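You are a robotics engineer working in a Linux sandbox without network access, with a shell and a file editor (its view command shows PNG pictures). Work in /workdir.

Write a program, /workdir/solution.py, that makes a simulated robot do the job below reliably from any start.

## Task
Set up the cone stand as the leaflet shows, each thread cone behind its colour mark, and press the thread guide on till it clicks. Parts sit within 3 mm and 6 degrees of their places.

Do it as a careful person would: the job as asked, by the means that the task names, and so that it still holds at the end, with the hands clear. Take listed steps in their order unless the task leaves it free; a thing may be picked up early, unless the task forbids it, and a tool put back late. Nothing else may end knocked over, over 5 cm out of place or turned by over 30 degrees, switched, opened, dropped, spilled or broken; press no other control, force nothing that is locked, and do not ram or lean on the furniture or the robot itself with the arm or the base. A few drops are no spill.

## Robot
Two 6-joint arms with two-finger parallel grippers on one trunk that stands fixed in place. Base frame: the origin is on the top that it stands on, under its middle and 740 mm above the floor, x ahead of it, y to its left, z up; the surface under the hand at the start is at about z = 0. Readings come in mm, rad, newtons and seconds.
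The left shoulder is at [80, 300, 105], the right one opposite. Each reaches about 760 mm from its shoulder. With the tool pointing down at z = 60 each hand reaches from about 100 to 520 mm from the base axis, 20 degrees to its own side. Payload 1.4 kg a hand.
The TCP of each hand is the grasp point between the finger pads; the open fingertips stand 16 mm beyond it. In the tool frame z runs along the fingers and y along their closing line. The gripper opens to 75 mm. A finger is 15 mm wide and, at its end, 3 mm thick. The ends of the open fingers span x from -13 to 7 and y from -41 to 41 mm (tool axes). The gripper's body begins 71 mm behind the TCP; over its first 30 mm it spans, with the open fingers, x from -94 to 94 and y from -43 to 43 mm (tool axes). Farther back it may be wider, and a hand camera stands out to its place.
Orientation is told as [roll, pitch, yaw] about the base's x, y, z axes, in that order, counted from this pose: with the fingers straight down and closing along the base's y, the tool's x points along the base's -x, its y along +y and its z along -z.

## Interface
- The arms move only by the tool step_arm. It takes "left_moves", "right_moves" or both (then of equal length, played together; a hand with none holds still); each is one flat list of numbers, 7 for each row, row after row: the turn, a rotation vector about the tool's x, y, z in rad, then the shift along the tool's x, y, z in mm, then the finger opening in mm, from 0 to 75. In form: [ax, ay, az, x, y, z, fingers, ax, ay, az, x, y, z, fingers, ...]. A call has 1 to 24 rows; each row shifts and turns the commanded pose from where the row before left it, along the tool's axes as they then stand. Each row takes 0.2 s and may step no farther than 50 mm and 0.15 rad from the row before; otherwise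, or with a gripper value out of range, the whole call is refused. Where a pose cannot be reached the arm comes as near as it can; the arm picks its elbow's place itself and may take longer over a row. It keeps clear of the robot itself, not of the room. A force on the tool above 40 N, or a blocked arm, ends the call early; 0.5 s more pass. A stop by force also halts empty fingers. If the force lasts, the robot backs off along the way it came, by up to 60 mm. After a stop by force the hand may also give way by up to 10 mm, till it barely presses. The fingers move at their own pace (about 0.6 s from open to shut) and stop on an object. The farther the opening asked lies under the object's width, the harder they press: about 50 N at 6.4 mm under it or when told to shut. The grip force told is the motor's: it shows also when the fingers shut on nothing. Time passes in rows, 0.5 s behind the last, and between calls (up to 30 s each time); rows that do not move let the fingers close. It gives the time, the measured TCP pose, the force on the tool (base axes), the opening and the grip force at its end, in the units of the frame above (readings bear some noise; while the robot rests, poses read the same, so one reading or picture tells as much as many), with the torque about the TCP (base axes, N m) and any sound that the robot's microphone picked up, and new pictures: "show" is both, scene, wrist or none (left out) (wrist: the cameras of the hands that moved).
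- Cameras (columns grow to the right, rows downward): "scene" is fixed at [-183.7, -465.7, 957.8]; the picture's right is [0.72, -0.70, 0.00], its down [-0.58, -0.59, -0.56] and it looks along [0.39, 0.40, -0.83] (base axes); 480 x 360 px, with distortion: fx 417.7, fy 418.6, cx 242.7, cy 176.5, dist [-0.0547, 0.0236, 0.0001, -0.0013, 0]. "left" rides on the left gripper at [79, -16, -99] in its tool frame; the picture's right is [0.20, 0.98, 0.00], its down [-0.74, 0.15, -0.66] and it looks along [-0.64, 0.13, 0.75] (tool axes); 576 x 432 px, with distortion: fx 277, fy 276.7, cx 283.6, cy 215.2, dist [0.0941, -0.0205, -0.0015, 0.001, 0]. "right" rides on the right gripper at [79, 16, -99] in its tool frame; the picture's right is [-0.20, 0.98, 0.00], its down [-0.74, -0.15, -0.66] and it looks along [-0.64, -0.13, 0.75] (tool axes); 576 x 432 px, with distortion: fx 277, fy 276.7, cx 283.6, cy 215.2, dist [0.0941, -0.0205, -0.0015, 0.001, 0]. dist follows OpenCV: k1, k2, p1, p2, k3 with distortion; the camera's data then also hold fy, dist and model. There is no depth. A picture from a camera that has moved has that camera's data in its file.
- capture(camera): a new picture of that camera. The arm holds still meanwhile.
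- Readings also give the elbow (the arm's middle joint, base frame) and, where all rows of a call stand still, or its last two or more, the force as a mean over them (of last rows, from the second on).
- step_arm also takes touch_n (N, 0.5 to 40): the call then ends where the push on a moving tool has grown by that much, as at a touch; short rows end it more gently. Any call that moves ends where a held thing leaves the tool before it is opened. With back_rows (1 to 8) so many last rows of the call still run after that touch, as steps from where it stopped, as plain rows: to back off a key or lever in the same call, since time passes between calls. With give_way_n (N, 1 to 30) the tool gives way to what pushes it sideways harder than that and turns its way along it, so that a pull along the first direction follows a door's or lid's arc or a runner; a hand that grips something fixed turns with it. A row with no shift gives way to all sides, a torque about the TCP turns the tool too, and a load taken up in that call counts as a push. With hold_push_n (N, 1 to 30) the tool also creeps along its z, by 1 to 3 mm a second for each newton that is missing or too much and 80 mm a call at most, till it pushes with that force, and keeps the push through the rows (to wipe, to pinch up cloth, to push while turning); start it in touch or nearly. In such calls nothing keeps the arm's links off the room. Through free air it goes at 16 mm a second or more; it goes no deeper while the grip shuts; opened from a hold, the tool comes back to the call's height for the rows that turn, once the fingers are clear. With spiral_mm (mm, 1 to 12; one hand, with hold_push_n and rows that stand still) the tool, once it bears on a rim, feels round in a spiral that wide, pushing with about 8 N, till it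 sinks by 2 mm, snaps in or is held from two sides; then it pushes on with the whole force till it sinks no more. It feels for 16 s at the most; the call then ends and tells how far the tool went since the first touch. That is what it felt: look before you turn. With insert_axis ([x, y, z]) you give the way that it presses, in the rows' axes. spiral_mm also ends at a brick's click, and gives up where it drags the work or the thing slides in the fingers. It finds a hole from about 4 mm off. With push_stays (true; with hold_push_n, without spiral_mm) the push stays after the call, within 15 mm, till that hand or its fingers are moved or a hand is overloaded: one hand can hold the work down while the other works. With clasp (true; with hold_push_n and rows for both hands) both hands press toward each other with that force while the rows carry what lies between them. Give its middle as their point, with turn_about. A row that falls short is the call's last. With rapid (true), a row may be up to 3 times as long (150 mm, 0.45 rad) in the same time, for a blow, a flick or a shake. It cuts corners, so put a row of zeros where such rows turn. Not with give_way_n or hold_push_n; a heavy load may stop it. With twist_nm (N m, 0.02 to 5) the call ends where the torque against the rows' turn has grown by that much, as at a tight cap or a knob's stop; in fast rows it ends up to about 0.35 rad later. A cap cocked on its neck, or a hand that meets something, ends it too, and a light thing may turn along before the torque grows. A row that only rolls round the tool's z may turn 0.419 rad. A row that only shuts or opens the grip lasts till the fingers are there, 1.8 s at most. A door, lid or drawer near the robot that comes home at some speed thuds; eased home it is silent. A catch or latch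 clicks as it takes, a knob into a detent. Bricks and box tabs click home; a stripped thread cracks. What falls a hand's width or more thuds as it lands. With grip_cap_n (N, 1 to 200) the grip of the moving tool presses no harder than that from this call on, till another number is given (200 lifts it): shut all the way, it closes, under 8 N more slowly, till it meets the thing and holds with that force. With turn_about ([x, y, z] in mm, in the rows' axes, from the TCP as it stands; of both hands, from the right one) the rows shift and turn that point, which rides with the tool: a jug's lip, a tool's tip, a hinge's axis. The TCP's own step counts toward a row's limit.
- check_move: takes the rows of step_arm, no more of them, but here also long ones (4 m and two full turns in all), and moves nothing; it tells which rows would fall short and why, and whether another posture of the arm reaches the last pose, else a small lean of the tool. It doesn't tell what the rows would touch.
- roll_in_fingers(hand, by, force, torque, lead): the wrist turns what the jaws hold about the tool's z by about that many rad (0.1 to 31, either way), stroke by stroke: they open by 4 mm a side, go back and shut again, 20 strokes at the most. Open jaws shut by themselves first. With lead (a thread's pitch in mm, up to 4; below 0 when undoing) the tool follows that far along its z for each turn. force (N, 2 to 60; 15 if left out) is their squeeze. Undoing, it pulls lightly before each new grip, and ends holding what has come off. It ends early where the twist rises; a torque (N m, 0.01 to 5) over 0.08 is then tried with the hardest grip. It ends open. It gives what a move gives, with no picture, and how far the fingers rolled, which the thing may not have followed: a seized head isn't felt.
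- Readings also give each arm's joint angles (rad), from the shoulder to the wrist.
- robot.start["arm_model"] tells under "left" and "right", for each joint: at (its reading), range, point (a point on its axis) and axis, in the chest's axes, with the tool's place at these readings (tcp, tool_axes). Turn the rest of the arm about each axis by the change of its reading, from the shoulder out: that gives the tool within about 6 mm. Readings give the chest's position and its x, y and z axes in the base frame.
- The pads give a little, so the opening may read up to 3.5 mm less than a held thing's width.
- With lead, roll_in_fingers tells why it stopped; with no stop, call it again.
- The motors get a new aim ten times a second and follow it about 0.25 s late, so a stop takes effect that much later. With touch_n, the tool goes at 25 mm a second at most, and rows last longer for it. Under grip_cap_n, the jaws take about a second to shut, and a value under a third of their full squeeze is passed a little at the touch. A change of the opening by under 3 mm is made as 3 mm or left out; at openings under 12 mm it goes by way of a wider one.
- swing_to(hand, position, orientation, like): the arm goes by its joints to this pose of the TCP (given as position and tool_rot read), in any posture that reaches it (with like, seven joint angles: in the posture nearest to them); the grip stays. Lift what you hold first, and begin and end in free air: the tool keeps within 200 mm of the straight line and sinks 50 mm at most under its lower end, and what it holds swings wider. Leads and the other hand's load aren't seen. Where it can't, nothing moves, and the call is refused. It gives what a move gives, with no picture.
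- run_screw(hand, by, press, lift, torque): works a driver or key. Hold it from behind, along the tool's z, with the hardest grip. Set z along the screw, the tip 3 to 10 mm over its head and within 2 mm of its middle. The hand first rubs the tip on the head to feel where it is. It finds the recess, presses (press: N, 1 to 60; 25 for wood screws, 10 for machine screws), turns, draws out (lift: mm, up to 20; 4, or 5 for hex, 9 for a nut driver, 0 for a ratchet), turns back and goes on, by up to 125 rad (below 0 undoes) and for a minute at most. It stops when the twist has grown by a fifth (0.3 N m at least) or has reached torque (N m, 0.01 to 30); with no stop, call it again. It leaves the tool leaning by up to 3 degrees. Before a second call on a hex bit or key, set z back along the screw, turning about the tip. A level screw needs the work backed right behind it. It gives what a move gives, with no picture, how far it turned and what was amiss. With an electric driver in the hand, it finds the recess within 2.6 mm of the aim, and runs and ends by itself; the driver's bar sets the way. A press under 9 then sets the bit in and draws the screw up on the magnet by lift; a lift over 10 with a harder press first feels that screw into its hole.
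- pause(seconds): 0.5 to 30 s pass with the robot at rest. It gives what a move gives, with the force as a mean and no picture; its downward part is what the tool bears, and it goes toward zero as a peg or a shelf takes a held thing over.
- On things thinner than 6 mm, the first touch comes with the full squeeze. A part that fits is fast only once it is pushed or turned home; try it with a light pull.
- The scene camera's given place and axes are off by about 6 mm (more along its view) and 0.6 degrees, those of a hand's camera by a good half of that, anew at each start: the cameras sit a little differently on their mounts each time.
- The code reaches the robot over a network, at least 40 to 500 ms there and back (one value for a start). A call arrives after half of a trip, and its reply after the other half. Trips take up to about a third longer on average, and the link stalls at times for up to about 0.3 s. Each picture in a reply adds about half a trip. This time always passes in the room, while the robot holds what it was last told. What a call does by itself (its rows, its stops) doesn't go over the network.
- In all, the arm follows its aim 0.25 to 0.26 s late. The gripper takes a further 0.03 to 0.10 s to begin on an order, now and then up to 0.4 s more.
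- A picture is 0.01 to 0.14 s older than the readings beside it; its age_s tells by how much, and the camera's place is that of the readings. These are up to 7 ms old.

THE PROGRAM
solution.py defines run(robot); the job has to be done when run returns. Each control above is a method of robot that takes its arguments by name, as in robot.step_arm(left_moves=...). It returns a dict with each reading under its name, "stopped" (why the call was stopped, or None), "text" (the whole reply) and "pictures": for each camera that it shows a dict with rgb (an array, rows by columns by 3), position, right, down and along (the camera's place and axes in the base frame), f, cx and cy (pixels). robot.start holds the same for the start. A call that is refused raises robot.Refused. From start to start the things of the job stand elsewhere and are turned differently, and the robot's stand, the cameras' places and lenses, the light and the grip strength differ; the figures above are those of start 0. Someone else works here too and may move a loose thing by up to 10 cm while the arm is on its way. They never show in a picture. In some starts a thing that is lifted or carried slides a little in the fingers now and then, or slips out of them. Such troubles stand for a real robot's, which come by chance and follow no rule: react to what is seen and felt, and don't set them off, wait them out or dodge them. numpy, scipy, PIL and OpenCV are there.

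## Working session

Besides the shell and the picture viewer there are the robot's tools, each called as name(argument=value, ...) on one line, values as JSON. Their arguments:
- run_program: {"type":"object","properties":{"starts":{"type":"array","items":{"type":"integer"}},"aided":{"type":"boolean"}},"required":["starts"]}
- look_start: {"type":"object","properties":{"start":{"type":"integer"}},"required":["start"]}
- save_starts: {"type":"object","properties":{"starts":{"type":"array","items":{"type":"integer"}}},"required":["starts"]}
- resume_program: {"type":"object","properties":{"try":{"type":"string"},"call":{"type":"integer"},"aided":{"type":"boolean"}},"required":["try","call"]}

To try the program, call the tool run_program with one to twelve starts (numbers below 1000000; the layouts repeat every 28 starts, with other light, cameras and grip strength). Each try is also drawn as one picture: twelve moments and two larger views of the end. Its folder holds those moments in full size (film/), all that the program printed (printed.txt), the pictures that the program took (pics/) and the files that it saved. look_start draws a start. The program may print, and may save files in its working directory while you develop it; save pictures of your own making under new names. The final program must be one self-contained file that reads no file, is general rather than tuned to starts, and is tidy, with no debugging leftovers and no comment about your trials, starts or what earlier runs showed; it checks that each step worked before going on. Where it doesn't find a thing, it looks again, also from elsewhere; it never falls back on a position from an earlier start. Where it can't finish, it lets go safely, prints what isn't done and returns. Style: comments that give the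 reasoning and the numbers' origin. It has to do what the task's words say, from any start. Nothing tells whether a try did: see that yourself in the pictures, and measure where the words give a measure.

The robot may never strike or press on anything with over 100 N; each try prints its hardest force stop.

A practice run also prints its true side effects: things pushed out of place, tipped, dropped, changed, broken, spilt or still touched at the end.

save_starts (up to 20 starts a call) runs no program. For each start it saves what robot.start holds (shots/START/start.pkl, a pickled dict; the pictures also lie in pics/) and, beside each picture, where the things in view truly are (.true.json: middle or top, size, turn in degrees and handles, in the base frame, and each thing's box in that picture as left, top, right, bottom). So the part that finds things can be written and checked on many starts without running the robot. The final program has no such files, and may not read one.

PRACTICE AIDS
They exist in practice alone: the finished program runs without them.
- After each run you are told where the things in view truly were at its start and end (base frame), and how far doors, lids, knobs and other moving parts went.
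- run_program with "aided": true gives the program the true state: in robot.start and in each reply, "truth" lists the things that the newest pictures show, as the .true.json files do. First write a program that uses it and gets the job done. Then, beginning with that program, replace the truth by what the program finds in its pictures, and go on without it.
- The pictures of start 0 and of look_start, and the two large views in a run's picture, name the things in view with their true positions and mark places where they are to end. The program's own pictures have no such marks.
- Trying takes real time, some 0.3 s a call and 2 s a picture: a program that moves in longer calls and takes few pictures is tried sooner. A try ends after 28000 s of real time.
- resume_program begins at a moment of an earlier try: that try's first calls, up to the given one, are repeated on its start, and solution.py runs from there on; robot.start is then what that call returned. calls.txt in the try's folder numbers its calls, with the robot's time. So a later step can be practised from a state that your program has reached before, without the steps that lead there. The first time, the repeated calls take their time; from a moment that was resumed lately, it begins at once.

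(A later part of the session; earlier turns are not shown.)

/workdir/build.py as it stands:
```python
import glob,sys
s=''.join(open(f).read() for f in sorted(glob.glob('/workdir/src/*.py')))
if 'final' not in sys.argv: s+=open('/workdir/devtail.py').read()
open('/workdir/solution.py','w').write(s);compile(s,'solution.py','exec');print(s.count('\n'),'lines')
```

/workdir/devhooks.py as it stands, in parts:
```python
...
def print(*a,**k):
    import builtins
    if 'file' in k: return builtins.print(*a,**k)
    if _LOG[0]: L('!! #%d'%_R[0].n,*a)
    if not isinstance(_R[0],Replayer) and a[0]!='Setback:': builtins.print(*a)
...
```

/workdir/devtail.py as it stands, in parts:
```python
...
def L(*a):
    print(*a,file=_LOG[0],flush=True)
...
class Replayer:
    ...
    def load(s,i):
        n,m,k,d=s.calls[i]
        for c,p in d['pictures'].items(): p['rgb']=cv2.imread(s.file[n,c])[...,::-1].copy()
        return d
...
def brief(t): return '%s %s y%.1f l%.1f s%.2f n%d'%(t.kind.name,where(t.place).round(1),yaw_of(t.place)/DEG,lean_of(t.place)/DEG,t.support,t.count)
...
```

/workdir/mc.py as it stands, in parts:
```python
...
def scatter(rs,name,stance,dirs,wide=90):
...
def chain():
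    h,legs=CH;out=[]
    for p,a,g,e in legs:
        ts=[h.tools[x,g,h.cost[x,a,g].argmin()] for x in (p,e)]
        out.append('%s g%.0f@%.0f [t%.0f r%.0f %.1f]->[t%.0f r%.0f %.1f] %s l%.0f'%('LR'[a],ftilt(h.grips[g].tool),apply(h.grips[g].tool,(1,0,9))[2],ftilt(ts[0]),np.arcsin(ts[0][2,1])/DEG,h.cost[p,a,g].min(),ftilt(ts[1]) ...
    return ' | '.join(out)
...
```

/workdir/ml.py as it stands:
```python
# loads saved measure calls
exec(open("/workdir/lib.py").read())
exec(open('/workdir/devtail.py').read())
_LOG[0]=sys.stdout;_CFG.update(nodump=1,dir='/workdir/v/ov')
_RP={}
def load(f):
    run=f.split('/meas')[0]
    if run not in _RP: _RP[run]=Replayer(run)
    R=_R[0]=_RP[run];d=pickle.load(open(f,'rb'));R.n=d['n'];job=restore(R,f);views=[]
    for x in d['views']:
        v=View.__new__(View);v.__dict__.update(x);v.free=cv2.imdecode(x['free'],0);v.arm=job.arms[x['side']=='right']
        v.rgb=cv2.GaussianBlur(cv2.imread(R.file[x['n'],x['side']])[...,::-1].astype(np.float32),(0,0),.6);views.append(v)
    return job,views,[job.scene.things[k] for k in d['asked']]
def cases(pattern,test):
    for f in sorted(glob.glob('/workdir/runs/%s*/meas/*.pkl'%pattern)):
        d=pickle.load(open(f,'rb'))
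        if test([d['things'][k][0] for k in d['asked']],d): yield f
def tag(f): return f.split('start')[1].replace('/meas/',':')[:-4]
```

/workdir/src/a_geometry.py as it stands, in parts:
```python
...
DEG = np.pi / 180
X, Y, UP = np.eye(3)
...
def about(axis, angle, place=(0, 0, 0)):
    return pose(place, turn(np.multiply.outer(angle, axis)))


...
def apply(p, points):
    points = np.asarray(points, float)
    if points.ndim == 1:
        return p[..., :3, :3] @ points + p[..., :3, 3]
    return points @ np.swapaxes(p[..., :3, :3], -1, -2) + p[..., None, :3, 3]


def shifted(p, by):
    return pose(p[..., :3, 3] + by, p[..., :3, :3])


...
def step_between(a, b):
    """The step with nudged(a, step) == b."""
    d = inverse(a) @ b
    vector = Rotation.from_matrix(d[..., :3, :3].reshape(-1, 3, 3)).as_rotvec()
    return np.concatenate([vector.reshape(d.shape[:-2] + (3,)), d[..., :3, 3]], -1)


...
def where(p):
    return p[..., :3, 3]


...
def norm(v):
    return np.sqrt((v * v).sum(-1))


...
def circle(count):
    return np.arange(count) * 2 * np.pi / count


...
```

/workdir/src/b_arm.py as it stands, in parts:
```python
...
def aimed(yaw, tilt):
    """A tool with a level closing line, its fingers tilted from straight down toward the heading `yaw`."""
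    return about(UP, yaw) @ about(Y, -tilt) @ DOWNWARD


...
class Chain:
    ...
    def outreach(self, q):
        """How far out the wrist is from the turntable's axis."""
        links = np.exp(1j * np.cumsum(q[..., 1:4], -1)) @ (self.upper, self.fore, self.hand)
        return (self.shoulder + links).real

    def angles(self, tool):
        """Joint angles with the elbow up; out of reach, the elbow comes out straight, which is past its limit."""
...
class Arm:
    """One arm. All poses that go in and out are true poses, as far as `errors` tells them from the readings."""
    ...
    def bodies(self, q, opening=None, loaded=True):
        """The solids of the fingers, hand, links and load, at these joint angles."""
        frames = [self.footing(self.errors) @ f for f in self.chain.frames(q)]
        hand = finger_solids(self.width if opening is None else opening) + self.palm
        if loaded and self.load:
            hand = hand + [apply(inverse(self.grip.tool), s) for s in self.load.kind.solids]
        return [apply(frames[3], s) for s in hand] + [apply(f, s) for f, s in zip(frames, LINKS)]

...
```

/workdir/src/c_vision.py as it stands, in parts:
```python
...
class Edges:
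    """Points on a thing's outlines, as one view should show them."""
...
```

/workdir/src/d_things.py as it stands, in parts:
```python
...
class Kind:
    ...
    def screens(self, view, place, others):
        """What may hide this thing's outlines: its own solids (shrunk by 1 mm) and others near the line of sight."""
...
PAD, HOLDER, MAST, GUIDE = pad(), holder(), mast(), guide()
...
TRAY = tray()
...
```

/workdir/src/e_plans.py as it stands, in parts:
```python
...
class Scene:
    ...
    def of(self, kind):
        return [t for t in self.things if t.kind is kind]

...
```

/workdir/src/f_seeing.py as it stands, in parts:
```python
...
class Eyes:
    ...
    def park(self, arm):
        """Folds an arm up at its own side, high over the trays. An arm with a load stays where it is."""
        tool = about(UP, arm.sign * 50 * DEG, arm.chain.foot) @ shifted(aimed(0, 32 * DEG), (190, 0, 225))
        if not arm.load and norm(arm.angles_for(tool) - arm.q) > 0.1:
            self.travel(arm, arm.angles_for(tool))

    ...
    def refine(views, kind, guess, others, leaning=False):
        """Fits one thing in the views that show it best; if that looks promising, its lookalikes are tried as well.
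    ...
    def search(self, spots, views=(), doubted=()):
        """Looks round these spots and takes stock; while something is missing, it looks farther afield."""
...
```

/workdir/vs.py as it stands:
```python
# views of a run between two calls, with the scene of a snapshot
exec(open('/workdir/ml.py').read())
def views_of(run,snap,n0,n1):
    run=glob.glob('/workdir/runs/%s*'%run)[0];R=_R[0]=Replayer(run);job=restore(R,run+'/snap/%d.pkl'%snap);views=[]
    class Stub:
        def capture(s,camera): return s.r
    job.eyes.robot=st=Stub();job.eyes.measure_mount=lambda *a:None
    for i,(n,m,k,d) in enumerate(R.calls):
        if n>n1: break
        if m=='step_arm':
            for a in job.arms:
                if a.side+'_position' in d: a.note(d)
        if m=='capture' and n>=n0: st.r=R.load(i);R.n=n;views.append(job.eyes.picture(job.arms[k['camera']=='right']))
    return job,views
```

```bash
cd /workdir; cat devtail.py | head -120; ls runs/028_start154/snap
```

```text
# ======== development harness (never part of the final file)
import pickle as _pk, time as _tm, os as _os, json as _js, traceback as _tb
np.set_printoptions(suppress=True,precision=1,linewidth=250)
_LOG=[None]
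def L(*a):
    print(*a,file=_LOG[0],flush=True)
class Recorder:
    def __init__(s,robot,n=0):
        s.t0=_tm.time();s.r=robot;s.start=robot.start;s.Refused=robot.Refused;s.n=n;s.f=open('calls.pkl','wb');s.truth={};s.keep(None,{},robot.start)
    def keep(s,m,k,r):
        d=dict(r);d['pictures']={c:{a:b for a,b in p.items() if a!='rgb'} for c,p in (r.get('pictures') or {}).items()}
        _pk.dump((s.n,m,k,d),s.f);s.f.flush()
    def __getattr__(s,m):
        def call(**k):
            if _tm.time()-s.t0>_CFG.get('secs',3000): raise Enough
            r=getattr(s.r,m)(**k);s.n+=1;s.keep(m,k,r);_note(s.n,m,k,r);return r
        return call
class Replayer:
    class Refused(Exception): pass
    def __init__(s,run):
        s.run=run;s.calls=[];f=open(run+'/calls.pkl','rb')
        try:
            while 1: s.calls.append(_pk.load(f))
        except EOFError: pass
        import glob as _g
        fs=sorted(_g.glob(run+'/pics/*.png'),key=lambda f:int(f.split('/')[-1].split('_')[0]));s.file={}
        for c in ('scene','left','right'):
            for n,f in zip([n for n,m,k,d in s.calls if c in d['pictures']],[f for f in fs if f.endswith(c+'.png')]): s.file[n,c]=f
        s.i=0;s.n=s.calls[0][0];s.start=s.load(0)
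    def load(s,i):
        n,m,k,d=s.calls[i]
        for c,p in d['pictures'].items(): p['rgb']=cv2.imread(s.file[n,c])[...,::-1].copy()
        return d
    def __getattr__(s,m):
        def call(**k):
            s.i+=1
            if s.i>=len(s.calls) or s.calls[s.i][1]!=m or set(k)!=set(s.calls[s.i][2]) or k.get('camera')!=s.calls[s.i][2].get('camera'): raise SystemExit('replay diverges at %d'%s.i)
            s.n=s.calls[s.i][0];r=s.load(s.i);_note(s.n,m,k,r);return r
        return call
_R=[None];_TRUTH=[]
def _note(n,m,k,r):
    _TRUTH[:]=r.get('truth') or _TRUTH
    if m=='capture': return
    h='left' if 'left_moves' in k or k.get('hand')=='left' else 'right'
    o={a:b for a,b in k.items() if 'moves' not in a};rows=np.reshape(k.get(h+'_moves',[0]*7),(-1,7))
    extra=[l for l in r['text'].split('\n') if any(w in l.lower() for w in('sound','click','thud','short','slid','heard'))]
    if _CFG.get('calls') or (r['stopped'] and 'as was asked' not in r['stopped'] and 'grip_cap_n' not in o) or extra: L('  #%d %s %dr'%(n,h[0],len(rows)),np.round(r[h+'_position'],1),'F',r[h+'_force'],'w',r[h+'_opening'],r[h+'_gripper_force'],o or '',(r['stopped'] or '')[:110],*[e[:200] for e in extra])
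_CFG={}
def overlay(views,things,others,name):
    ims=[]
    for v in views[:3]:
        im=cv2.resize((255*(v.rgb/255)**.8*(.7+.3*v.free[...,None])).astype(np.uint8),None,fx=2,fy=2,interpolation=cv2.INTER_CUBIC)
        ts=things if v is views[0] else _fit([v],[Thing(t.kind,t.place,VIEW_DOUBT) for t in things],others,(4,2))
        for t in ts:
            e=Edges(v,t.kind.outlines,t.place,t.kind.screens(v,t.place,[(o.kind,o.place) for o in [*ts,*others] if o is not t]));off,seen=e.measure(2)
            for p,ok in zip(e.pixels,seen&(abs(off)<.9)): cv2.circle(im,tuple(np.round(((p+.5)*2-.5)*8).astype(int)),11,(0,255,0) if ok else (255,0,0),-1,cv2.LINE_AA,3)
        ims.append(im[::-1,::-1])
    cv2.imwrite(name,np.hstack(ims)[...,::-1],[cv2.IMWRITE_JPEG_QUALITY,88])
def brief(t): return '%s %s y%.1f l%.1f s%.2f n%d'%(t.kind.name,where(t.place).round(1),yaw_of(t.place)/DEG,lean_of(t.place)/DEG,t.support,t.count)
_fit=fit;_FITS=[]
def fit(views,things,others=(),*a,**k):
    out=_fit(views,things,others,*a,**k)
    for t in out: t.made=(views,out,[Thing(o.kind,o.place) for o in others])
    if _CFG.get('fits'): L('     fit@%d v%d'%(_R[0].n,len(views)),' | '.join(brief(t) for t in out))
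    return out
def show(t,tag=''):
    if _CFG.get('draw') and hasattr(t,'made'):
        _os.makedirs(_CFG.get('dir','ov'),exist_ok=True);overlay(*t.made,'%s/%03d_%s%s.jpg'%(_CFG.get('dir','ov'),_R[0].n,t.kind.name.replace(' ','_'),tag))
def after(cls,name,f):
    g=getattr(cls,name)
    def h(*a,**k):
        t=_tm.process_time();r=g(*a,**k);f(r,_tm.process_time()-t,*a,**k);return r
    setattr(cls,name,h)
exec(open('/workdir/devhooks.py').read())
_run=run
def run(robot):
    _CFG.update(_js.load(open('/workdir/devcfg.json')));_LOG[0]=open('dev.log','w')
    _js.dump(dict(_CFG),open('cfg.json','w'));_R[0]=Recorder(robot,_CFG.get('resume',[0,0])[1]);t=_tm.time()
    try: devrun(_R[0])
    except Exception: L(_tb.format_exc());print(_tb.format_exc()[-100:])
    L('real %.0f s cpu %.0f s calls %d'%(_tm.time()-t,_tm.process_time(),_R[0].n))
def zoom(views,t,others=(),size=300,refit=True):
    ims=[]
    for v in views:
        th=_fit([v],[Thing(t.kind,t.place,VIEW_DOUBT)],others,(4,2,2))[0] if refit and v is not views[0] else t
        c=v.pixels(v.local(apply(th.place,np.vstack(t.kind.cores))));m=(c.min(0)+c.max(0))/2;k=size/(np.ptp(c,axis=0).max()*1.35)
        M=np.array([[-k,0,size/2+k*m[0]],[0,-k,size/2+k*m[1]]]);im=cv2.warpAffine((255*(v.rgb/255)**.6*(.7+.3*v.free[...,None])).astype(np.uint8),M,(size,size),flags=cv2.INTER_CUBIC)
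        e=Edges(v,t.kind.outlines,th.place,t.kind.screens(v,th.place,[(o.kind,o.place) for o in others if o is not t]));off,seen=e.measure(2)
        for p,ok in zip(e.pixels@M[:,:2].T+M[:,2],seen&(abs(off)<.9)): cv2.circle(im,tuple(np.round(p*8).astype(int)),12,(0,255,0) if ok else (255,0,0),-1,cv2.LINE_AA,3)
        ims.append(im[...,::-1])
    return ims
134.pkl
158.pkl
169.pkl
201.pkl
234.pkl
381.pkl
415.pkl
451.pkl
486.pkl
511.pkl
547.pkl
583.pkl
62.pkl
645.pkl
803.pkl
95.pkl
```

```bash
cd /workdir; python3 build.py >/dev/null; cat > /tmp/a1.py <<'E'
exec(open('/workdir/vs.py').read())
job,views=views_of('028_start154',234,250,269)
sc=job.scene
mast=sc.of(MAST)[0];tray=sc.of(TRAY)[0]
L('mast',brief(mast),'tray',brief(tray))
ims=[]
for v in views:
    im=(255*(v.rgb/255)**.8*(.7+.3*v.free[...,None])).astype(np.uint8)
    for t in sc.things:
        e=Edges(v,t.kind.outlines,t.place,t.kind.screens(v,t.place,[(o.kind,o.place) for o in sc.things if o is not t]))
        for p in e.pixels: cv2.circle(im,tuple(np.round(p).astype(int)),1,(0,255,0),-1)
    ims.append(im[::-1,::-1,::-1])
    r=job.eyes.refine([v],MAST,mast.place,[t for t in sc.things if t is not mast]);L(v.n,v.arm.side,brief(r),r.shown,'%.0f'%norm(apply(mast.place,MAST.middle)-where(v.camera)))
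cv2.imwrite('v/a.png',np.vstack([np.hstack(ims[:3]),np.hstack(ims[3:6])]))
E
OMP_NUM_THREADS=1 python3 /tmp/a1.py
```

```text
mast mast [414.8 106.3   9.3] y-86.1 l0.1 s0.00 n0 tray pad tray [332.3 174.8  -1.1] y-86.1 l0.1 s0.00 n0
253 left mast [414.8 106.3   9.3] y-86.1 l0.1 s0.00 n0 0 217
256 left mast [414.8 105.9   9.3] y-86.1 l0.4 s0.38 n11 29 352
258 left mast [414.1 104.3   6.6] y-86.1 l0.2 s0.51 n25 49 448
263 right mast [414.8 106.3   9.3] y-86.1 l0.1 s0.00 n0 0 323
266 right mast [416.6 104.8   9.3] y-86.1 l0.3 s0.86 n12 14 532
269 right mast [414.8 106.3   9.3] y-86.1 l0.1 s0.00 n0 0 366
```

View /workdir/v/a.png

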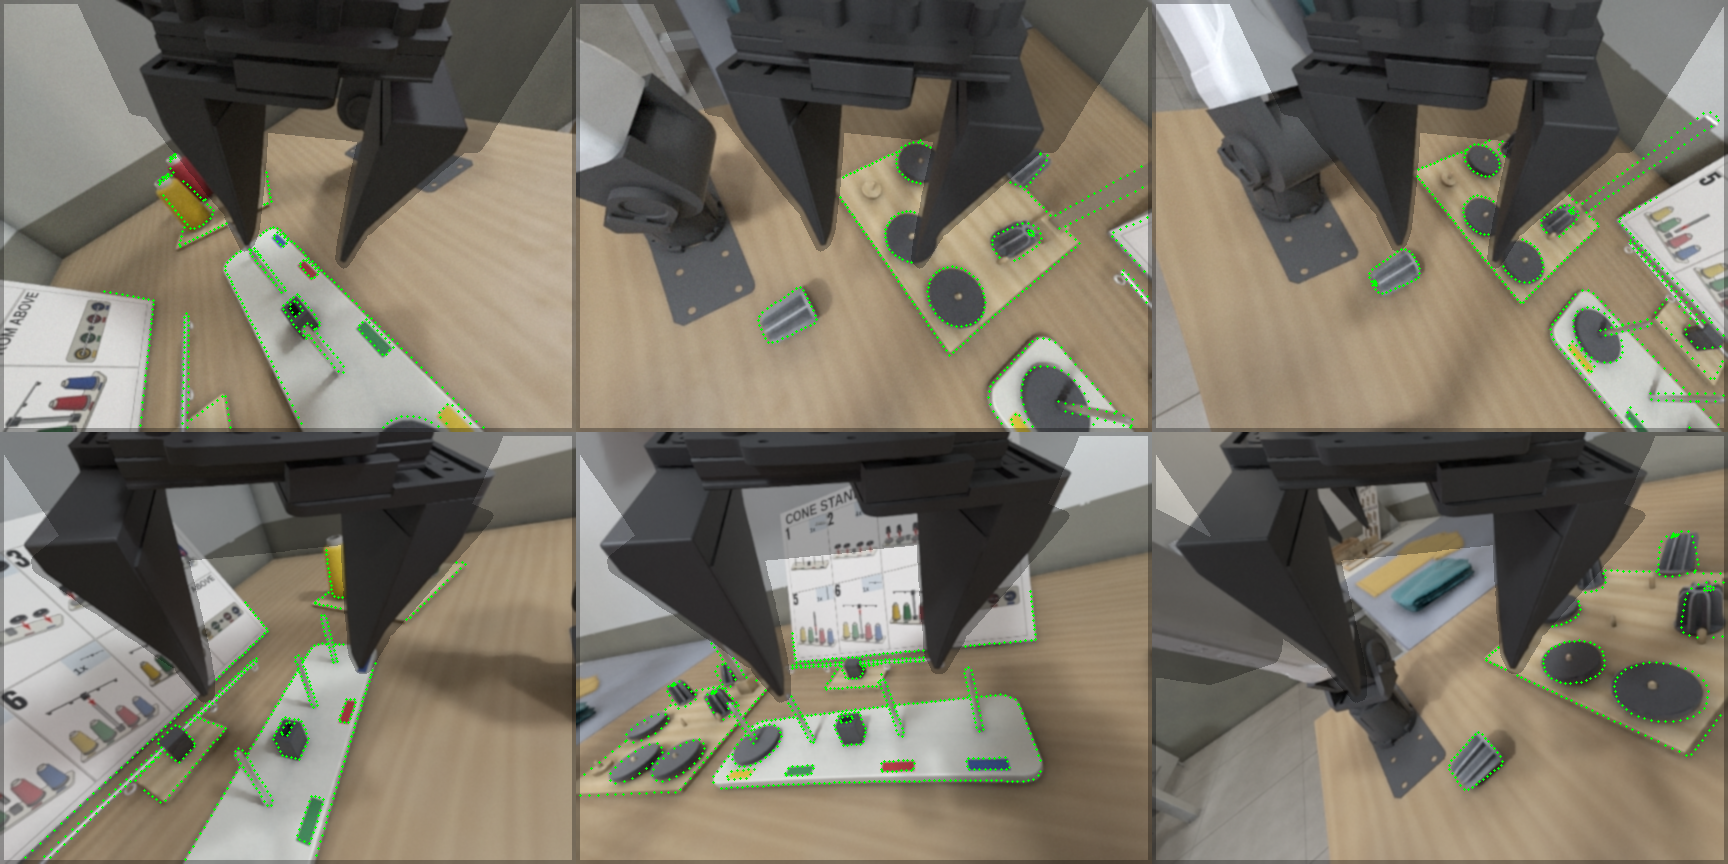

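```bash
cd /workdir; cat setexp.py; cat build.py; cat drill1.py; grep -c "mast is not where" runs/02[3-8]*/dev.log | grep -v ":0"; grep -l check_move *.py exp* 2>/dev/null; grep -rl "check_move" runs/*/calls.txt | head
```

```text
import json,sys
d={"resume":[sys.argv[1],int(sys.argv[2])],"draw":1}
for a in sys.argv[3:]:
    if a.endswith('.py'): d['code']=open('/workdir/'+a).read()
    else: k,v=a.split('=');d[k]=int(v)
json.dump(d,open('/workdir/devcfg.json','w'))
import glob,sys
s=''.join(open(f).read() for f in sorted(glob.glob('/workdir/src/*.py')))
if 'final' not in sys.argv: s+=open('/workdir/devtail.py').read()
open('/workdir/solution.py','w').write(s);compile(s,'solution.py','exec');print(s.count('\n'),'lines')
import json,time
far="GUIDE.grips=[g for g in GUIDE.grips if g.cost==2.5]\n"
blind="""pw=job.post_watcher
job.post_watcher=lambda arm,seat,*a:False if seat.kind.name.split()[-1] in %r else pw(arm,seat,*a)
for k in CONES.values(): k.grips=[g for g in k.grips if abs(np.arctan2(-g.tool[2,0],-g.tool[2,2])/DEG-48)<1 or g.cost]
"""
flat="HOLDER.grips=[g for g in HOLDER.grips if np.arctan2(-g.tool[2,0],-g.tool[2,2])/DEG>39]\n"
plans=[dict(drop=['holder','mast'])]*6+[dict(drop=['holder','cone','mast'],spindles=[1,2])]*2+[dict(code=far+blind%(('cone',),),spindles=[0,1,2]),dict(code=blind%(('cone','holder','guide','pad'),)+flat,spindles=[1,2]),dict(drop=['holder','cone','guide']),dict(code=far+blind%(('mast',),),drop=['holder'])]
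for p in plans: compile(p.get('code',''),'x','exec')
json.dump(dict(draw=1,most=14,secs=3000,drill=dict(id=int(time.time()),plans=plans)),open('devcfg.json','w'))
runs/023_start0/dev.log:2
runs/023_start1/dev.log:1
runs/023_start6/dev.log:1
runs/023_start9/dev.log:6
runs/026_start143/dev.log:1
runs/026_start144/dev.log:3
runs/026_start147/dev.log:1
runs/028_start144/dev.log:12
runs/028_start147/dev.log:3
runs/028_start153/dev.log:8
runs/006_start3/calls.txt
```

```bash
cd /workdir; grep -h "meet the robot" runs/02[3-7]*/dev.log runs/028_start149/dev.log runs/028_start153/dev.log | sed 's/  */ /g;s/hand out of reach, approached as far as the arm can//;s/the arm would meet the robot.s body//' | cut -c1-200
```

```text
 #50 l 14r [180.3 291.3 124.3] F [0.2, 0.3, -1.0] w 75.2 0.1 left : row 8 (row 8: ; short by 2.0 mm and 0.105 rad)
 #806 l 24r [145.2 390.6 101.4] F [-0.8, -1.1, 0.5] w 15.6 0.1 left : row 13 (row 13: ; short by 7.0 mm and 0.122 rad)
 #817 r 24r [ 159.8 -333. 112.3] F [0.6, 0.8, 0.3] w 16.0 0.0 right : row 12 (row 12: ; short by 2.0 mm and 0.07 rad)
 #930 l 24r [162.6 363.2 96.7] F [0.0, -0.1, -0.3] w 15.6 0.1 left : row 15 (row 15: ; short by 2.0 mm and 0.052 rad)
 #514 r 14r [ 176.5 -201.5 107.1] F [0.1, 0.9, -0.3] w 44.8 22.7 {'touch_n': 10.0} right : row 14 (row 14: ; short by 3.0 mm and 0.0 rad)
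 #538 r 23r [ 172.3 -274.3 114.7] F [0.5, 0.6, 0.8] w 58.4 0.0 right : row 22 (row 22: ; short by 6.0 mm and 0.035 rad)
 #107 r 7r [ 178.2 -244.3 38.7] F [1.6, -0.6, -1.6] w 69.0 0.1 right : row 2 (row 2: ; short by 4.0 mm and 0.0 rad)
 #115 r 7r [ 276. -299.7 61.6] F [0.1, 0.4, -0.5] w 69.2 0.0 right : row 7 (row 7: ; short by 5.0 mm and 0.0 rad)
 #273 l 24r [136. 215. 124.3] F [-0.1, -2.6, 3.9] w 44.5 0.0 left : row 18 (row 18: ; short by 1.0 mm and 0.087 rad)
 #274 l 3r [136. 215. 124.3] F [-0.5, -1.1, 2.6] w 44.5 0.0 left : row 1 (row 1: ; short by 3.0 mm and 0.07 rad)
 #276 l 24r [136. 215. 124.3] F [-0.9, -2.1, 2.7] w 44.5 0.0 left : row 2 (row 2: ; short by 3.0 mm and 0.017 rad)
 #277 l 10r [136. 215. 124.3] F [-1.7, -2.0, 3.3] w 44.5 0.1 left : row 1 (row 1: ; short by 5.0 mm and 0.017 rad)
 #857 r 3r [ 286.9 -193.9 223.2] F [-1.6, 1.7, 23.1] w 0.0 44.6 right : row 2 (row 2: ; short by 4.0 mm and 0.017 rad)
 #858 r 3r [ 286.9 -193.9 223.2] F [0.4, 2.1, 22.8] w 0.0 44.4 right : row 1 (row 1: ; short by 5.0 mm and 0.017 rad)
 #859 r 3r [ 286.9 -193.9 223.2] F [-0.5, 1.9, 23.7] w 0.0 44.1 right : row 1 (row 1: ; short by 5.0 mm and 0.017 rad)
 #860 r 3r [ 286.9 -193.9 223.2] F [0.2, 2.9, 22.2] w 0.0 44.3 right : row 1 (row 1: ; short by 5.0 mm and 0.017 rad)
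 #861 r 3r [ 286.9 -193.9 223.2] F [-0.9, 1.1, 22.6] w 0.0 44.4 right : row 1 (row 1: ; short by 4.0 mm and 0.017 rad)
 #249 r 7r [140.4 -48.2 84.4] F [-0.1, 1.7, -0.5] w 61.4 0.1 right : row 5 (row 5: ; short by 6.0 mm and 0.0 rad)
 #66 l 9r [183.1 250.5 57.1] F [-0.7, -0.3, -0.3] w 69.1 0.0 {'touch_n': 10.0} left : row 9 (row 9: ; short by 3.0 mm and 0.0 rad)
 #231 l 17r [151. 374. 112.1] F [0.7, -0.9, -1.1] w 69.3 0.1 left : row 2 (row 2: ; short by 2.0 mm and 0.07 rad)
 #247 r 13r [ 129.2 -210.2 127.5] F [0.5, 0.8, -0.8] w 44.1 0.1 right : row 10 (row 10: ; short by 3.0 mm and 0.105 rad)
 #420 r 15r [ 160.5 -338.1 114.6] F [-0.4, 1.2, -0.4] w 57.8 0.0 right : row 6 (row 6: ; short by 3.0 mm and 0.105 rad)
 #531 r 24r [ 160.1 -343.4 114.2] F [0.6, 0.0, 0.2] w 26.0 0.0 right : row 13 (row 13: ; short by 3.0 mm and 0.087 rad)
 #532 r 6r [ 160.1 -343.4 114.2] F [-0.1, 0.3, -0.3] w 26.0 0.1 right : row 1 (row 1: ; short by 3.0 mm and 0.07 rad)
 #548 l 5r [ 84.2 425.6 64. ] F [-0.3, -0.4, 0.3] w 31.9 0.0 left : row 5 (row 5: ; short by 4.0 mm and 0.035 rad)
 #232 r 8r [ 92.8 -132.9 103.1] F [-0.8, 3.8, 5.7] w 47.9 23.5 right : row 7 (row 7: ; short by 8.0 mm and 0.052 rad)
 #518 r 19r [ 163.9 -329.6 124.5] F [0.2, 0.6, -0.3] w 58.5 0.1 right : row 17 (row 17: ; short by 9.0 mm and 0.052 rad)
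 #501 l 9r [118.5 73.8 71.3] F [0.5, 0.2, -0.2] w 57.5 0.1 {'touch_n': 10.0} left : row 3 (row 3: ; short by 3.0 mm and 0.0 rad)
 #544 l 22r [103.7 139.3 97.8] F [0.5, -2.0, 1.7] w 47.5 35.8 left : row 22 (row 22: ; short by 9.0 mm and 0.087 rad)
 #220 l 7r [103.7 38.5 39.4] F [0.3, -0.5, 0.6] w 47.2 0.0 left : row 6 (row 6: ; short by 8.0 mm and 0.0 rad)
 #395 r 20r [ 161.7 -308.9 138.4] F [-0.6, 0.4, -0.1] w 58.4 0.2 right : row 19 (row 19: ; short by 6.0 mm and 0.035 rad)
```

```bash
cd /workdir; ls runs/027_start168/snap | head -3; cat > exp_g.py <<'E'
import pickle
rs=np.random.default_rng(1);out=[]
for arm in job.arms: job.eyes.park(arm)
for arm in job.arms:
    N=60000
    yaw,tilt,roll=rs.uniform((-180,-40,-35),(180,90,35),(N,3)).T*DEG
    P=rs.uniform((20,-120,5),(330,520,260),(N,3))*(1,arm.sign,1);P[:,2]=5+(P[:,2]-5)**2/255
    T=shifted(aimed(yaw,tilt)@about(X,roll),P);q=arm.chain.angles(T);lo,hi=arm.chain.limits
    ok=(np.minimum(q-lo,hi-q).min(1)>0.03)&(arm.chain.outreach(q)>55)
    T,q=T[ok][:30],q[ok][:30]
    for t,qq in zip(T[:4],q):
        st=step_between(arm.reading,t)
        r=robot.r.check_move(**{arm.side+'_moves':[float(v) for v in (*st,50)]})
        L(where(t).round(),qq.round(2),r['text'],{k:v for k,v in r.items() if k not in('text','pictures')})
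    st=step_between(np.concatenate([arm.reading[None],T[:3]]),T[:4])
    try: L(robot.r.check_move(**{arm.side+'_moves':[float(v) for s in st for v in (*s,50)]})['text'])
    except Exception as e: L(e)
raise Enough
E
python3 setexp.py 027_start168 $(ls runs/027_start168/snap | sort -n | head -1 | cut -d. -f1) exp_g.py; cat devcfg.json | cut -c1-80; sed -n 60,70p runs/027_start168/calls.txt
```

```text
117.pkl
149.pkl
185.pkl
{"resume": ["027_start168", 58], "draw": 1, "code": "import pickle\nrs=np.random
60 230.5 s step_arm
61 232.8 s step_arm
62 233.0 s capture
63 235.8 s step_arm
64 237.5 s step_arm
65 238.9 s step_arm
66 240.0 s step_arm
67 242.7 s step_arm
68 244.0 s step_arm
69 245.9 s step_arm
70 246.2 s capture
```

```bash
cd /workdir; cat lib.py | head; cat > solution.py <<'E'
exec(open('/workdir/lib.py').read())
def run(robot):
    f=open('dev.log','w');L=lambda *a:print(*a,file=f,flush=True)
    arms=[Arm(robot,s) for s in('left','right')]
    exec(open('/workdir/exp_g.py').read(),dict(globals(),arms=arms,robot=robot,L=L))
E
cat > exp_g.py <<'E'
import pickle
np.set_printoptions(suppress=True,linewidth=200)
rs=np.random.default_rng(1);out=[]
for arm in arms[:1]:
    N=60000
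    yaw,tilt,roll=rs.uniform((-180,-40,-35),(180,90,35),(N,3)).T*DEG
    P=rs.uniform((20,-120,5),(330,520,260),(N,3))*(1,arm.sign,1);P[:,2]=5+(P[:,2]-5)**2/255
    T=shifted(aimed(yaw,tilt)@about(X,roll),P);q=arm.chain.angles(T);lo,hi=arm.chain.limits
    ok=(np.minimum(q-lo,hi-q).min(1)>0.03)&(arm.chain.outreach(q)>55)
    T,q=T[ok][:30],q[ok][:30]
    import time
    for t,qq in zip(T[:10],q):
        st=step_between(arm.reading,t);t0=time.time()
        r=robot.check_move(**{arm.side+'_moves':[float(v) for v in (*st,50)]})
        L(where(t).round(),qq.round(2),r['text'],list(r),time.time()-t0)
    st=step_between(np.concatenate([arm.reading[None],T[:3]]),T[:4])
    try: L(robot.check_move(**{arm.side+'_moves':[float(v) for s in st for v in (*s,50)]})['text'])
    except Exception as e: L(e)
E
```

```text
import glob,pickle,json,sys,time
for _f in sorted(glob.glob('/workdir/src/*.py')): exec(compile(open(_f).read(),_f,'exec'))
np.set_printoptions(suppress=True,precision=2,linewidth=180)
```

run_program(starts=[0])

```text
start 0: the program ran to its end; ended at 1 s after 11 calls; force stops 0; side effects: none; picture: runs/029_start0/film.png
truly, at the start (base frame, mm): cone stand base middle [183.0, -70.0, 42.0], turned -91.0 degrees; flat mast middle [319.0, 193.0, 106.0], turned -91.0 degrees; felt pad middle [168.0, 347.0, 19.0], turned -91.0 degrees; cone holder middle [243.0, 270.0, 29.0], turned -91.0 degrees; yellow thread cone middle [282.0, -340.0, 61.0], turned -70.0 degrees; felt pad middle [167.0, 271.0, 19.0], turned -91.0 degrees; cone holder middle [273.0, 202.0, 29.0], turned -118.0 degrees; green thread cone middle [225.0, -463.0, 61.0], turned -70.0 degrees; felt pad middle [167.0, 195.0, 19.0], turned -91.0 degrees; cone holder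 middle [369.0, 348.0, 26.0], turned -47.0 degrees; red thread cone middle [315.0, -430.0, 61.0], turned -70.0 degrees; felt pad middle [244.0, 346.0, 19.0], turned -91.0 degrees; cone holder middle [367.0, 283.0, 26.0], turned -97.0 degrees; blue thread cone middle [192.0, -373.0, 61.0], turned -70.0 degrees; thread guide middle [285.0, -15.0, 22.0], turned 83.0 degrees; pad and holder board middle [243.0, 270.0, 17.0], turned -91.0 degrees
truly, at the end (base frame, mm): cone stand base middle [183.0, -70.0, 42.0], turned -91.0 degrees; flat mast middle [319.0, 193.0, 106.0], turned -91.0 degrees; felt pad middle [168.0, 347.0, 19.0], turned -91.0 degrees; cone holder middle [243.0, 270.0, 29.0], turned -91.0 degrees; yellow thread cone middle [282.0, -340.0, 61.0], turned -70.0 degrees; felt pad middle [167.0, 271.0, 19.0], turned -91.0 degrees; cone holder middle [273.0, 202.0, 29.0], turned -118.0 degrees; green thread cone middle [225.0, -463.0, 61.0], turned -70.0 degrees; felt pad middle [167.0, 195.0, 19.0], turned -91.0 degrees; cone holder middle [369.0, 348.0, 26.0], turned -47.0 degrees; red thread cone middle [315.0, -430.0, 61.0], turned -70.0 degrees; felt pad middle [244.0, 346.0, 19.0], turned -91.0 degrees; cone holder middle [367.0, 283.0, 26.0], turned -97.0 degrees; blue thread cone middle [192.0, -373.0, 61.0], turned -70.0 degrees; thread guide middle [285.0, -15.0, 22.0], turned 83.0 degrees; pad and holder board middle [243.0, 270.0, 17.0], turned -91.0 degrees
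```

```bash
cd /workdir; cut -c1-700 runs/029_start0/dev.log
```

```text
[245. 319. 188.] [-0.93 -2.71  2.38 -0.56 -1.41 -0.63] every row is in reach ['stopped', 'text', 'every row is in reach', 'pictures'] 0.2970888614654541
[ 26. 190.  22.] [-1.59 -1.75  2.24 -0.3   0.27  0.28] left hand would fall short: row 1 (row 1: the arm would meet the robot's body; short by 130.0 mm and 0.611 rad; no clear posture reaches the last pose from here; it does with the tool turned by [0.454, 0.262, -0.07] rad about the base axes) ['stopped', 'text', 'left hand would fall short', 'pictures'] 0.27118968963623047
[195.  92.  48.] [-0.62 -1.31  1.77 -0.22  0.4  -0.71] every row is in reach ['stopped', 'text', 'every row is in reach', 'pictures'] 0.14692163467407227
[ 62. 505.  60.] [ 2.05 -2.19  2.41 -0.74  0.69  0.31] left hand would fall short: row 1 (row 1: the arm would meet the robot's body; short by 169.0 mm and 0.733 rad; no clear posture reaches the last pose from here; it does with the tool turned by [0.035, -0.192, -0.175] rad about the base axes) ['stopped', 'text', 'left hand would fall short', 'pictures'] 0.2396857738494873
[225. 307.  28.] [ 0.4  -2.16  2.42 -0.6   0.44  0.34] left hand would fall short: row 1 (row 1: the arm would meet the robot's body; short by 40.0 mm and 0.122 rad; no clear posture reaches the last pose from here; it does with the tool turned by [-0.297, 0.332, -0.262] rad about the base axes) ['stopped', 'text', 'left hand would fall short', 'pictures'] 0.16943788528442383
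[220. 281.  13.] [ 0.52 -2.37  2.64 -0.57  0.34 -1.38] every row is in reach ['stopped', 'text', 'every row is in reach', 'pictures'] 0.18971514701843262
[315. 299.  25.] [-0.44 -1.11  1.71 -0.08 -0.43  1.27] every row is in reach ['stopped', 'text', 'every row is in reach', 'pictures'] 0.1690535545349121
[139. 488.  24.] [ 1.48 -1.72  2.16 -0.36  0.11 -1.69] left hand would fall short: row 1 (row 1: joint 6 at its end (1 is at the shoulder); short by 149.0 mm and 1.379 rad; another posture of the arm reaches the last pose) ['stopped', 'text', 'left hand would fall short', 'pictures'] 0.2268519401550293
[313. 507. 110.] [ 0.42 -1.59  1.76 -0.39 -0.79 -1.65] every row is in reach ['stopped', 'text', 'every row is in reach', 'pictures'] 0.17945027351379395
[308. -98.  98.] [-1.16 -1.07  1.13 -0.54 -0.45 -0.15] every row is in reach ['stopped', 'text', 'every row is in reach', 'pictures'] 0.1671600341796875
left hand would fall short: row 2, 3, 4 (row 2: the arm would meet the robot's body; short by 292.0 mm and 2.653 rad; no clear posture reaches the last pose from here; it does with the tool turned by [0.035, -0.192, -0.175] rad about the base axes)
```

```bash
cd /workdir; cat > exp_g.py <<'E'
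import pickle,os
k=0
while True:
    try: os.makedirs('/tmp/guard/%d'%k);break
    except FileExistsError: k+=1
rs=np.random.default_rng(k+10);out=[]
arm=arms[k%2]
N=200000
yaw,tilt,roll=rs.uniform((-180,-40,-35),(180,90,35),(N,3)).T*DEG
P=rs.uniform((20,-120,5),(330,520,260),(N,3))*(1,arm.sign,1);P[:,2]=5+(P[:,2]-5)**2/255
T=shifted(aimed(yaw,tilt)@about(X,roll),P);q=arm.chain.angles(T);lo,hi=arm.chain.limits
ok=(np.minimum(q-lo,hi-q).min(1)>0.03)&(arm.chain.outreach(q)>55)
T,q=T[ok][:6000],q[ok][:6000]
b=arm.bodies(q,50)
ok=np.concatenate(b,1)[...,2].min(1)>-3
near=np.concatenate(b[:8],1)[...,0].min(1)<150
T,q=T[ok&near][:700],q[ok&near][:700]
for t,qq in zip(T,q):
    st=step_between(arm.reading,t)
    r=robot.check_move(**{arm.side+'_moves':[float(v) for v in (*st,50)]})
    out.append((arm.side,t,qq,r['text']))
pickle.dump((out,{a:b for a,b in robot.start.items() if a!='pictures'}),open('/tmp/guard/%d/o.pkl'%k,'wb'))
E
rm -rf /tmp/guard
```

```text
(no output)
```

run_program(starts=[0,2,3,4])

```text
start 0: the program ran to its end; ended at 39 s after 700 calls; force stops 0; side effects: none; picture: runs/030_start0/film.png
truly, at the start (base frame, mm): cone stand base middle [183.0, -70.0, 42.0], turned -91.0 degrees; flat mast middle [319.0, 193.0, 106.0], turned -91.0 degrees; felt pad middle [168.0, 347.0, 19.0], turned -91.0 degrees; cone holder middle [243.0, 270.0, 29.0], turned -91.0 degrees; yellow thread cone middle [282.0, -340.0, 61.0], turned -70.0 degrees; felt pad middle [167.0, 271.0, 19.0], turned -91.0 degrees; cone holder middle [273.0, 202.0, 29.0], turned -118.0 degrees; green thread cone middle [225.0, -463.0, 61.0], turned -70.0 degrees; felt pad middle [167.0, 195.0, 19.0], turned -91.0 degrees; cone holder middle [369.0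, 348.0, 26.0], turned -47.0 degrees; red thread cone middle [315.0, -430.0, 61.0], turned -70.0 degrees; felt pad middle [244.0, 346.0, 19.0], turned -91.0 degrees; cone holder middle [367.0, 283.0, 26.0], turned -97.0 degrees; blue thread cone middle [192.0, -373.0, 61.0], turned -70.0 degrees; thread guide middle [285.0, -15.0, 22.0], turned 83.0 degrees; pad and holder board middle [243.0, 270.0, 17.0], turned -91.0 degrees
truly, at the end (base frame, mm): cone stand base middle [183.0, -70.0, 42.0], turned -91.0 degrees; flat mast middle [319.0, 193.0, 106.0], turned -91.0 degrees; felt pad middle [168.0, 347.0, 19.0], turned -91.0 degrees; cone holder middle [243.0, 270.0, 29.0], turned -91.0 degrees; yellow thread cone middle [282.0, -340.0, 61.0], turned -70.0 degrees; felt pad middle [167.0, 271.0, 19.0], turned -91.0 degrees; cone holder middle [273.0, 202.0, 29.0], turned -118.0 degrees; green thread cone middle [225.0, -463.0, 61.0], turned -70.0 degrees; felt pad middle [167.0, 195.0, 19.0], turned -91.0 degrees; cone holder middle [369.0, 348.0, 26.0], turned -47.0 degrees; red thread cone middle [315.0, -430.0, 61.0], turned -70.0 degrees; felt pad middle [244.0, 346.0, 19.0], turned -91.0 degrees; cone holder middle [367.0, 283.0, 26.0], turned -97.0 degrees; blue thread cone middle [192.0, -373.0, 61.0], turned -70.0 degrees; thread guide middle [285.0, -15.0, 22.0], turned 83.0 degrees; pad and holder board middle [243.0, 270.0, 17.0], turned -91.0 degrees

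start 2: the program ran to its end; ended at 84 s after 700 calls; force stops 0; side effects: none; picture: runs/030_start2/film.png
truly, at the start (base frame, mm): cone stand base middle [295.0, -176.0, 42.0], turned -87.0 degrees; flat mast middle [421.0, 87.0, 106.0], turned -93.0 degrees; felt pad middle [277.0, 246.0, 19.0], turned -93.0 degrees; cone holder middle [349.0, 166.0, 29.0], turned -93.0 degrees; yellow thread cone middle [392.0, -438.0, 61.0], turned -98.0 degrees; felt pad middle [273.0, 170.0, 19.0], turned -93.0 degrees; cone holder middle [381.0, 109.0, 29.0], turned -66.0 degrees; green thread cone middle [284.0, -520.0, 61.0], turned -98.0 degrees; felt pad middle [269.0, 94.0, 19.0], turned -93.0 degrees; cone holder middle [476.0, 282.0, 26.0], turned 105.0 degrees; red thread cone middle [379.0, -533.0, 61.0], turned -98.0 degrees; felt pad middle [353.0, 242.0, 19.0], turned -93.0 degrees; cone holder middle [452.0, 154.0, 29.0], turned 147.0 degrees; blue thread cone middle [297.0, -425.0, 61.0], turned -98.0 degrees; thread guide middle [429.0, -129.0, 22.0], turned -88.0 degrees; pad and holder board middle [349.0, 166.0, 17.0], turned -93.0 degrees
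truly, at the end (base frame, mm): cone stand base middle [295.0, -176.0, 42.0], turned -87.0 degrees; flat mast middle [421.0, 87.0, 106.0], turned -93.0 degrees; felt pad middle [277.0, 246.0, 19.0], turned -93.0 degrees; cone holder middle [349.0, 166.0, 29.0], turned -93.0 degrees; yellow thread cone middle [392.0, -438.0, 61.0], turned -98.0 degrees; felt pad middle [273.0, 170.0, 19.0], turned -93.0 degrees; cone holder middle [381.0, 109.0, 29.0], turned -66.0 degrees; green thread cone middle [284.0, -520.0, 61.0], turned -98.0 degrees; felt pad middle [269.0, 94.0, 19.0], turned -93.0 degrees; cone holder middle [476.0, 282.0, 26.0], turned 105.0 degrees; red thread cone middle [379.0, -533.0, 61.0], turned -98.0 degrees; felt pad middle [353.0, 242.0, 19.0], turned -93.0 degrees; cone holder middle [452.0, 154.0, 29.0], turned 147.0 degrees; blue thread cone middle [297.0, -425.0, 61.0], turned -98.0 degrees; thread guide middle [429.0, -129.0, 22.0], turned -88.0 degrees; pad and holder board middle [349.0, 166.0, 17.0], turned -93.0 degrees

start 3: the program ran to its end; ended at 192 s after 700 calls; force stops 0; side effects: none; picture: runs/030_start3/film.png
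truly, at the start (base frame, mm): cone stand base middle [285.0, -120.0, 42.0], turned -85.0 degrees; flat mast middle [412.0, 147.0, 106.0], turned -90.0 degrees; felt pad middle [261.0, 300.0, 19.0], turned -90.0 degrees; cone holder middle [334.0, 201.0, 29.0], turned 92.0 degrees; yellow thread cone middle [431.0, -419.0, 61.0], turned -102.0 degrees; felt pad middle [261.0, 224.0, 19.0], turned -90.0 degrees; cone holder middle [336.0, 148.0, 29.0], turned -90.0 degrees; green thread cone middle [316.0, -492.0, 61.0], turned -102.0 degrees; felt pad middle [260.0, 148.0, 19.0], turned -90.0 degrees; cone holder middle [441.0, 328.0, 29.0], turned 139.0 degrees; red thread cone middle [410.0, -512.0, 61.0], turned -102.0 degrees; felt pad middle [337.0, 300.0, 19.0], turned -90.0 degrees; cone holder middle [436.0, 187.0, 29.0], turned 169.0 degrees; blue thread cone middle [337.0, -398.0, 61.0], turned -102.0 degrees; thread guide middle [410.0, -69.0, 22.0], turned -88.0 degrees; thread cone board middle [373.0, -455.0, 12.0], turned -102.0 degrees
truly, at the end (base frame, mm): cone stand base middle [285.0, -120.0, 42.0], turned -85.0 degrees; flat mast middle [412.0, 147.0, 106.0], turned -90.0 degrees; felt pad middle [261.0, 300.0, 19.0], turned -90.0 degrees; cone holder middle [334.0, 201.0, 29.0], turned 92.0 degrees; yellow thread cone middle [431.0, -419.0, 61.0], turned -102.0 degrees; felt pad middle [261.0, 224.0, 19.0], turned -90.0 degrees; cone holder middle [336.0, 148.0, 29.0], turned -90.0 degrees; green thread cone middle [316.0, -492.0, 61.0], turned -102.0 degrees; felt pad middle [260.0, 148.0, 19.0], turned -90.0 degrees; cone holder middle [441.0, 328.0, 29.0], turned 139.0 degrees; red thread cone middle [410.0, -512.0, 61.0], turned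 -102.0 degrees; felt pad middle [337.0, 300.0, 19.0], turned -90.0 degrees; cone holder middle [436.0, 187.0, 29.0], turned 169.0 degrees; blue thread cone middle [337.0, -398.0, 61.0], turned -102.0 degrees; thread guide middle [410.0, -69.0, 22.0], turned -88.0 degrees; thread cone board middle [373.0, -455.0, 12.0], turned -102.0 degrees

start 4: the program ran to its end; ended at 162 s after 700 calls; force stops 0; side effects: none; picture: runs/030_start4/film.png
truly, at the start (base frame, mm): cone stand base middle [279.0, -157.0, 42.0], turned -89.0 degrees; flat mast middle [420.0, 94.0, 106.0], turned -90.0 degrees; felt pad middle [269.0, 246.0, 19.0], turned -90.0 degrees; cone holder middle [345.0, 170.0, 29.0], turned -90.0 degrees; yellow thread cone middle [372.0, -419.0, 61.0], turned -69.0 degrees; felt pad middle [269.0, 170.0, 19.0], turned -90.0 degrees; cone holder middle [375.0, 80.0, 29.0], turned 28.0 degrees; green thread cone middle [316.0, -543.0, 61.0], turned -69.0 degrees; felt pad middle [268.0, 94.0, 19.0], turned -90.0 degrees; cone holder middle [438.0, 257.0, 29.0], turned -6.0 degrees; red thread cone middle [406.0, -509.0, 61.0], turned -69.0 degrees; felt pad middle [345.0, 246.0, 19.0], turned -90.0 degrees; cone holder middle [438.0, 156.0, 29.0], turned 16.0 degrees; blue thread cone middle [282.0, -446.0, 61.0], turned -69.0 degrees; thread guide middle [398.0, -95.0, 21.0], turned -109.0 degrees; thread cone board middle [344.0, -481.0, 12.0], turned -69.0 degrees
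truly, at the end (base frame, mm): cone stand base middle [279.0, -157.0, 42.0], turned -89.0 degrees; flat mast middle [420.0, 94.0, 106.0], turned -90.0 degrees; felt pad middle [269.0, 246.0, 19.0], turned -90.0 degrees; cone holder middle [345.0, 170.0, 29.0], turned -90.0 degrees; yellow thread cone middle [372.0, -419.0, 61.0], turned -69.0 degrees; felt pad middle [269.0, 170.0, 19.0], turned -90.0 degrees; cone holder middle [375.0, 80.0, 29.0], turned 28.0 degrees; green thread cone middle [316.0, -543.0, 61.0], turned -69.0 degrees; felt pad middle [268.0, 94.0, 19.0], turned -90.0 degrees; cone holder middle [438.0, 257.0, 29.0], turned -6.0 degrees; red thread cone middle [406.0, -509.0, 61.0], turned -69.0 degrees; felt pad middle [345.0, 246.0, 19.0], turned -90.0 degrees; cone holder middle [438.0, 156.0, 29.0], turned 16.0 degrees; blue thread cone middle [282.0, -446.0, 61.0], turned -69.0 degrees; thread guide middle [398.0, -95.0, 21.0], turned -109.0 degrees; thread cone board middle [344.0, -481.0, 12.0], turned -69.0 degrees
```

```bash
cd /workdir; cat > /tmp/g1.py <<'E'
exec(open('/workdir/lib.py').read())
import re,collections
D=[];arms={}
for k in range(4):
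    out,start=pickle.load(open('/tmp/guard/%d/o.pkl'%k,'rb'))
    class R: pass
    r=R();r.start=dict(start,pictures={s:dict(position=(0,0,0),right=X,down=Y,along=UP) for s in('left','right')})
    arm=Arm(r,out[0][0]);arms[k]=arm
    for side,t,q,text in out:
        lab='ok' if 'every row' in text else 'other' if 'another posture' in text else 'blocked' if 'no clear posture' in text else text[:150]
        why=re.search(r'row 1: ([^;]*)',text);why=why and why.group(1)
        m=re.search(r'short by ([\d.]+) mm and ([\d.]+)',text)
        D.append((k,t,q,lab,why,m and float(m.group(1)),m and float(m.group(2)),text))
if __name__=='__main__':
    for k,v in collections.Counter((d[3][:100],d[4]) for d in D).most_common(14): print(v,k)
    print(arms[0].chain.foot,arms[0].chain.shoulder,arms[0].chain.upper,arms[0].chain.fore,arms[0].chain.hand,arms[0].chain.wrist,arms[0].chain.limits)
E
OMP_NUM_THREADS=1 python3 /tmp/g1.py
```

```text
1884 ('ok', None)
709 ('blocked', "the arm would meet the robot's body")
78 ('other', "the arm would meet the robot's body")
52 ('other', 'joint 6 at its end (1 is at the shoulder)')
44 ('blocked', 'joint 6 at its end (1 is at the shoulder)')
25 ('other', 'joint 4 at its end (1 is at the shoulder)')
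3 ('other', 'joint 4, 6 at its end (1 is at the shoulder)')
3 ('blocked', 'joint 4, 6 at its end (1 is at the shoulder)')
2 ('blocked', 'joint 4 at its end (1 is at the shoulder)')
[ 59.9 300.    0. ] (20.000915883268217-104.9j) 264.0214003301739 252.20081261440433 (0.03321108261940761+74.0127781188395j) [ -43.99   -0.04 -166.3 ] [[-3.02 -3.11  0.3  -2.87 -1.54 -2.06]
 [ 2.58  0.49  2.81  0.21  1.54  2.06]]
```

```bash
cd /workdir; cat > /tmp/g2.py <<'E'
exec(open('/tmp/g1.py').read().split("if __name__")[0])
import matplotlib; matplotlib.use('Agg'); import matplotlib.pyplot as plt
fig,ax=plt.subplots(2,3,figsize=(17,11))
lab=np.array([d[3] for d in D]);why=np.array([str(d[4]) for d in D])
P=[];W=[];C=[]
for d in D:
    arm=arms[d[0]];s=np.array([1,arm.sign,1]);P.append(where(d[1])*s);W.append(apply(d[1],(-44,0,-100))*s);C.append(apply(d[1],(80,-16*arm.sign,-100))*s)
for row,(i,j) in enumerate(((0,1),(1,2))):
  for a,pts,n in zip(ax[row],(P,W,C),('tcp','body','camera')):
    pts=np.array(pts)
    for l,c in (('ok','g'),('other','b'),('blocked','r')): a.scatter(pts[lab==l,i],pts[lab==l,j],c=c,s=7)
    a.set_title(n);a.set_aspect('equal')
plt.tight_layout();plt.savefig('/workdir/v/a.png',dpi=90)
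E
OMP_NUM_THREADS=1 python3 /tmp/g2.py
```

```text
Traceback (most recent call last):
  File "/tmp/g2.py", line 2, in <module>
    import matplotlib; matplotlib.use('Agg'); import matplotlib.pyplot as plt
    ^^^^^^^^^^^^^^^^^
ModuleNotFoundError: No module named 'matplotlib'
```

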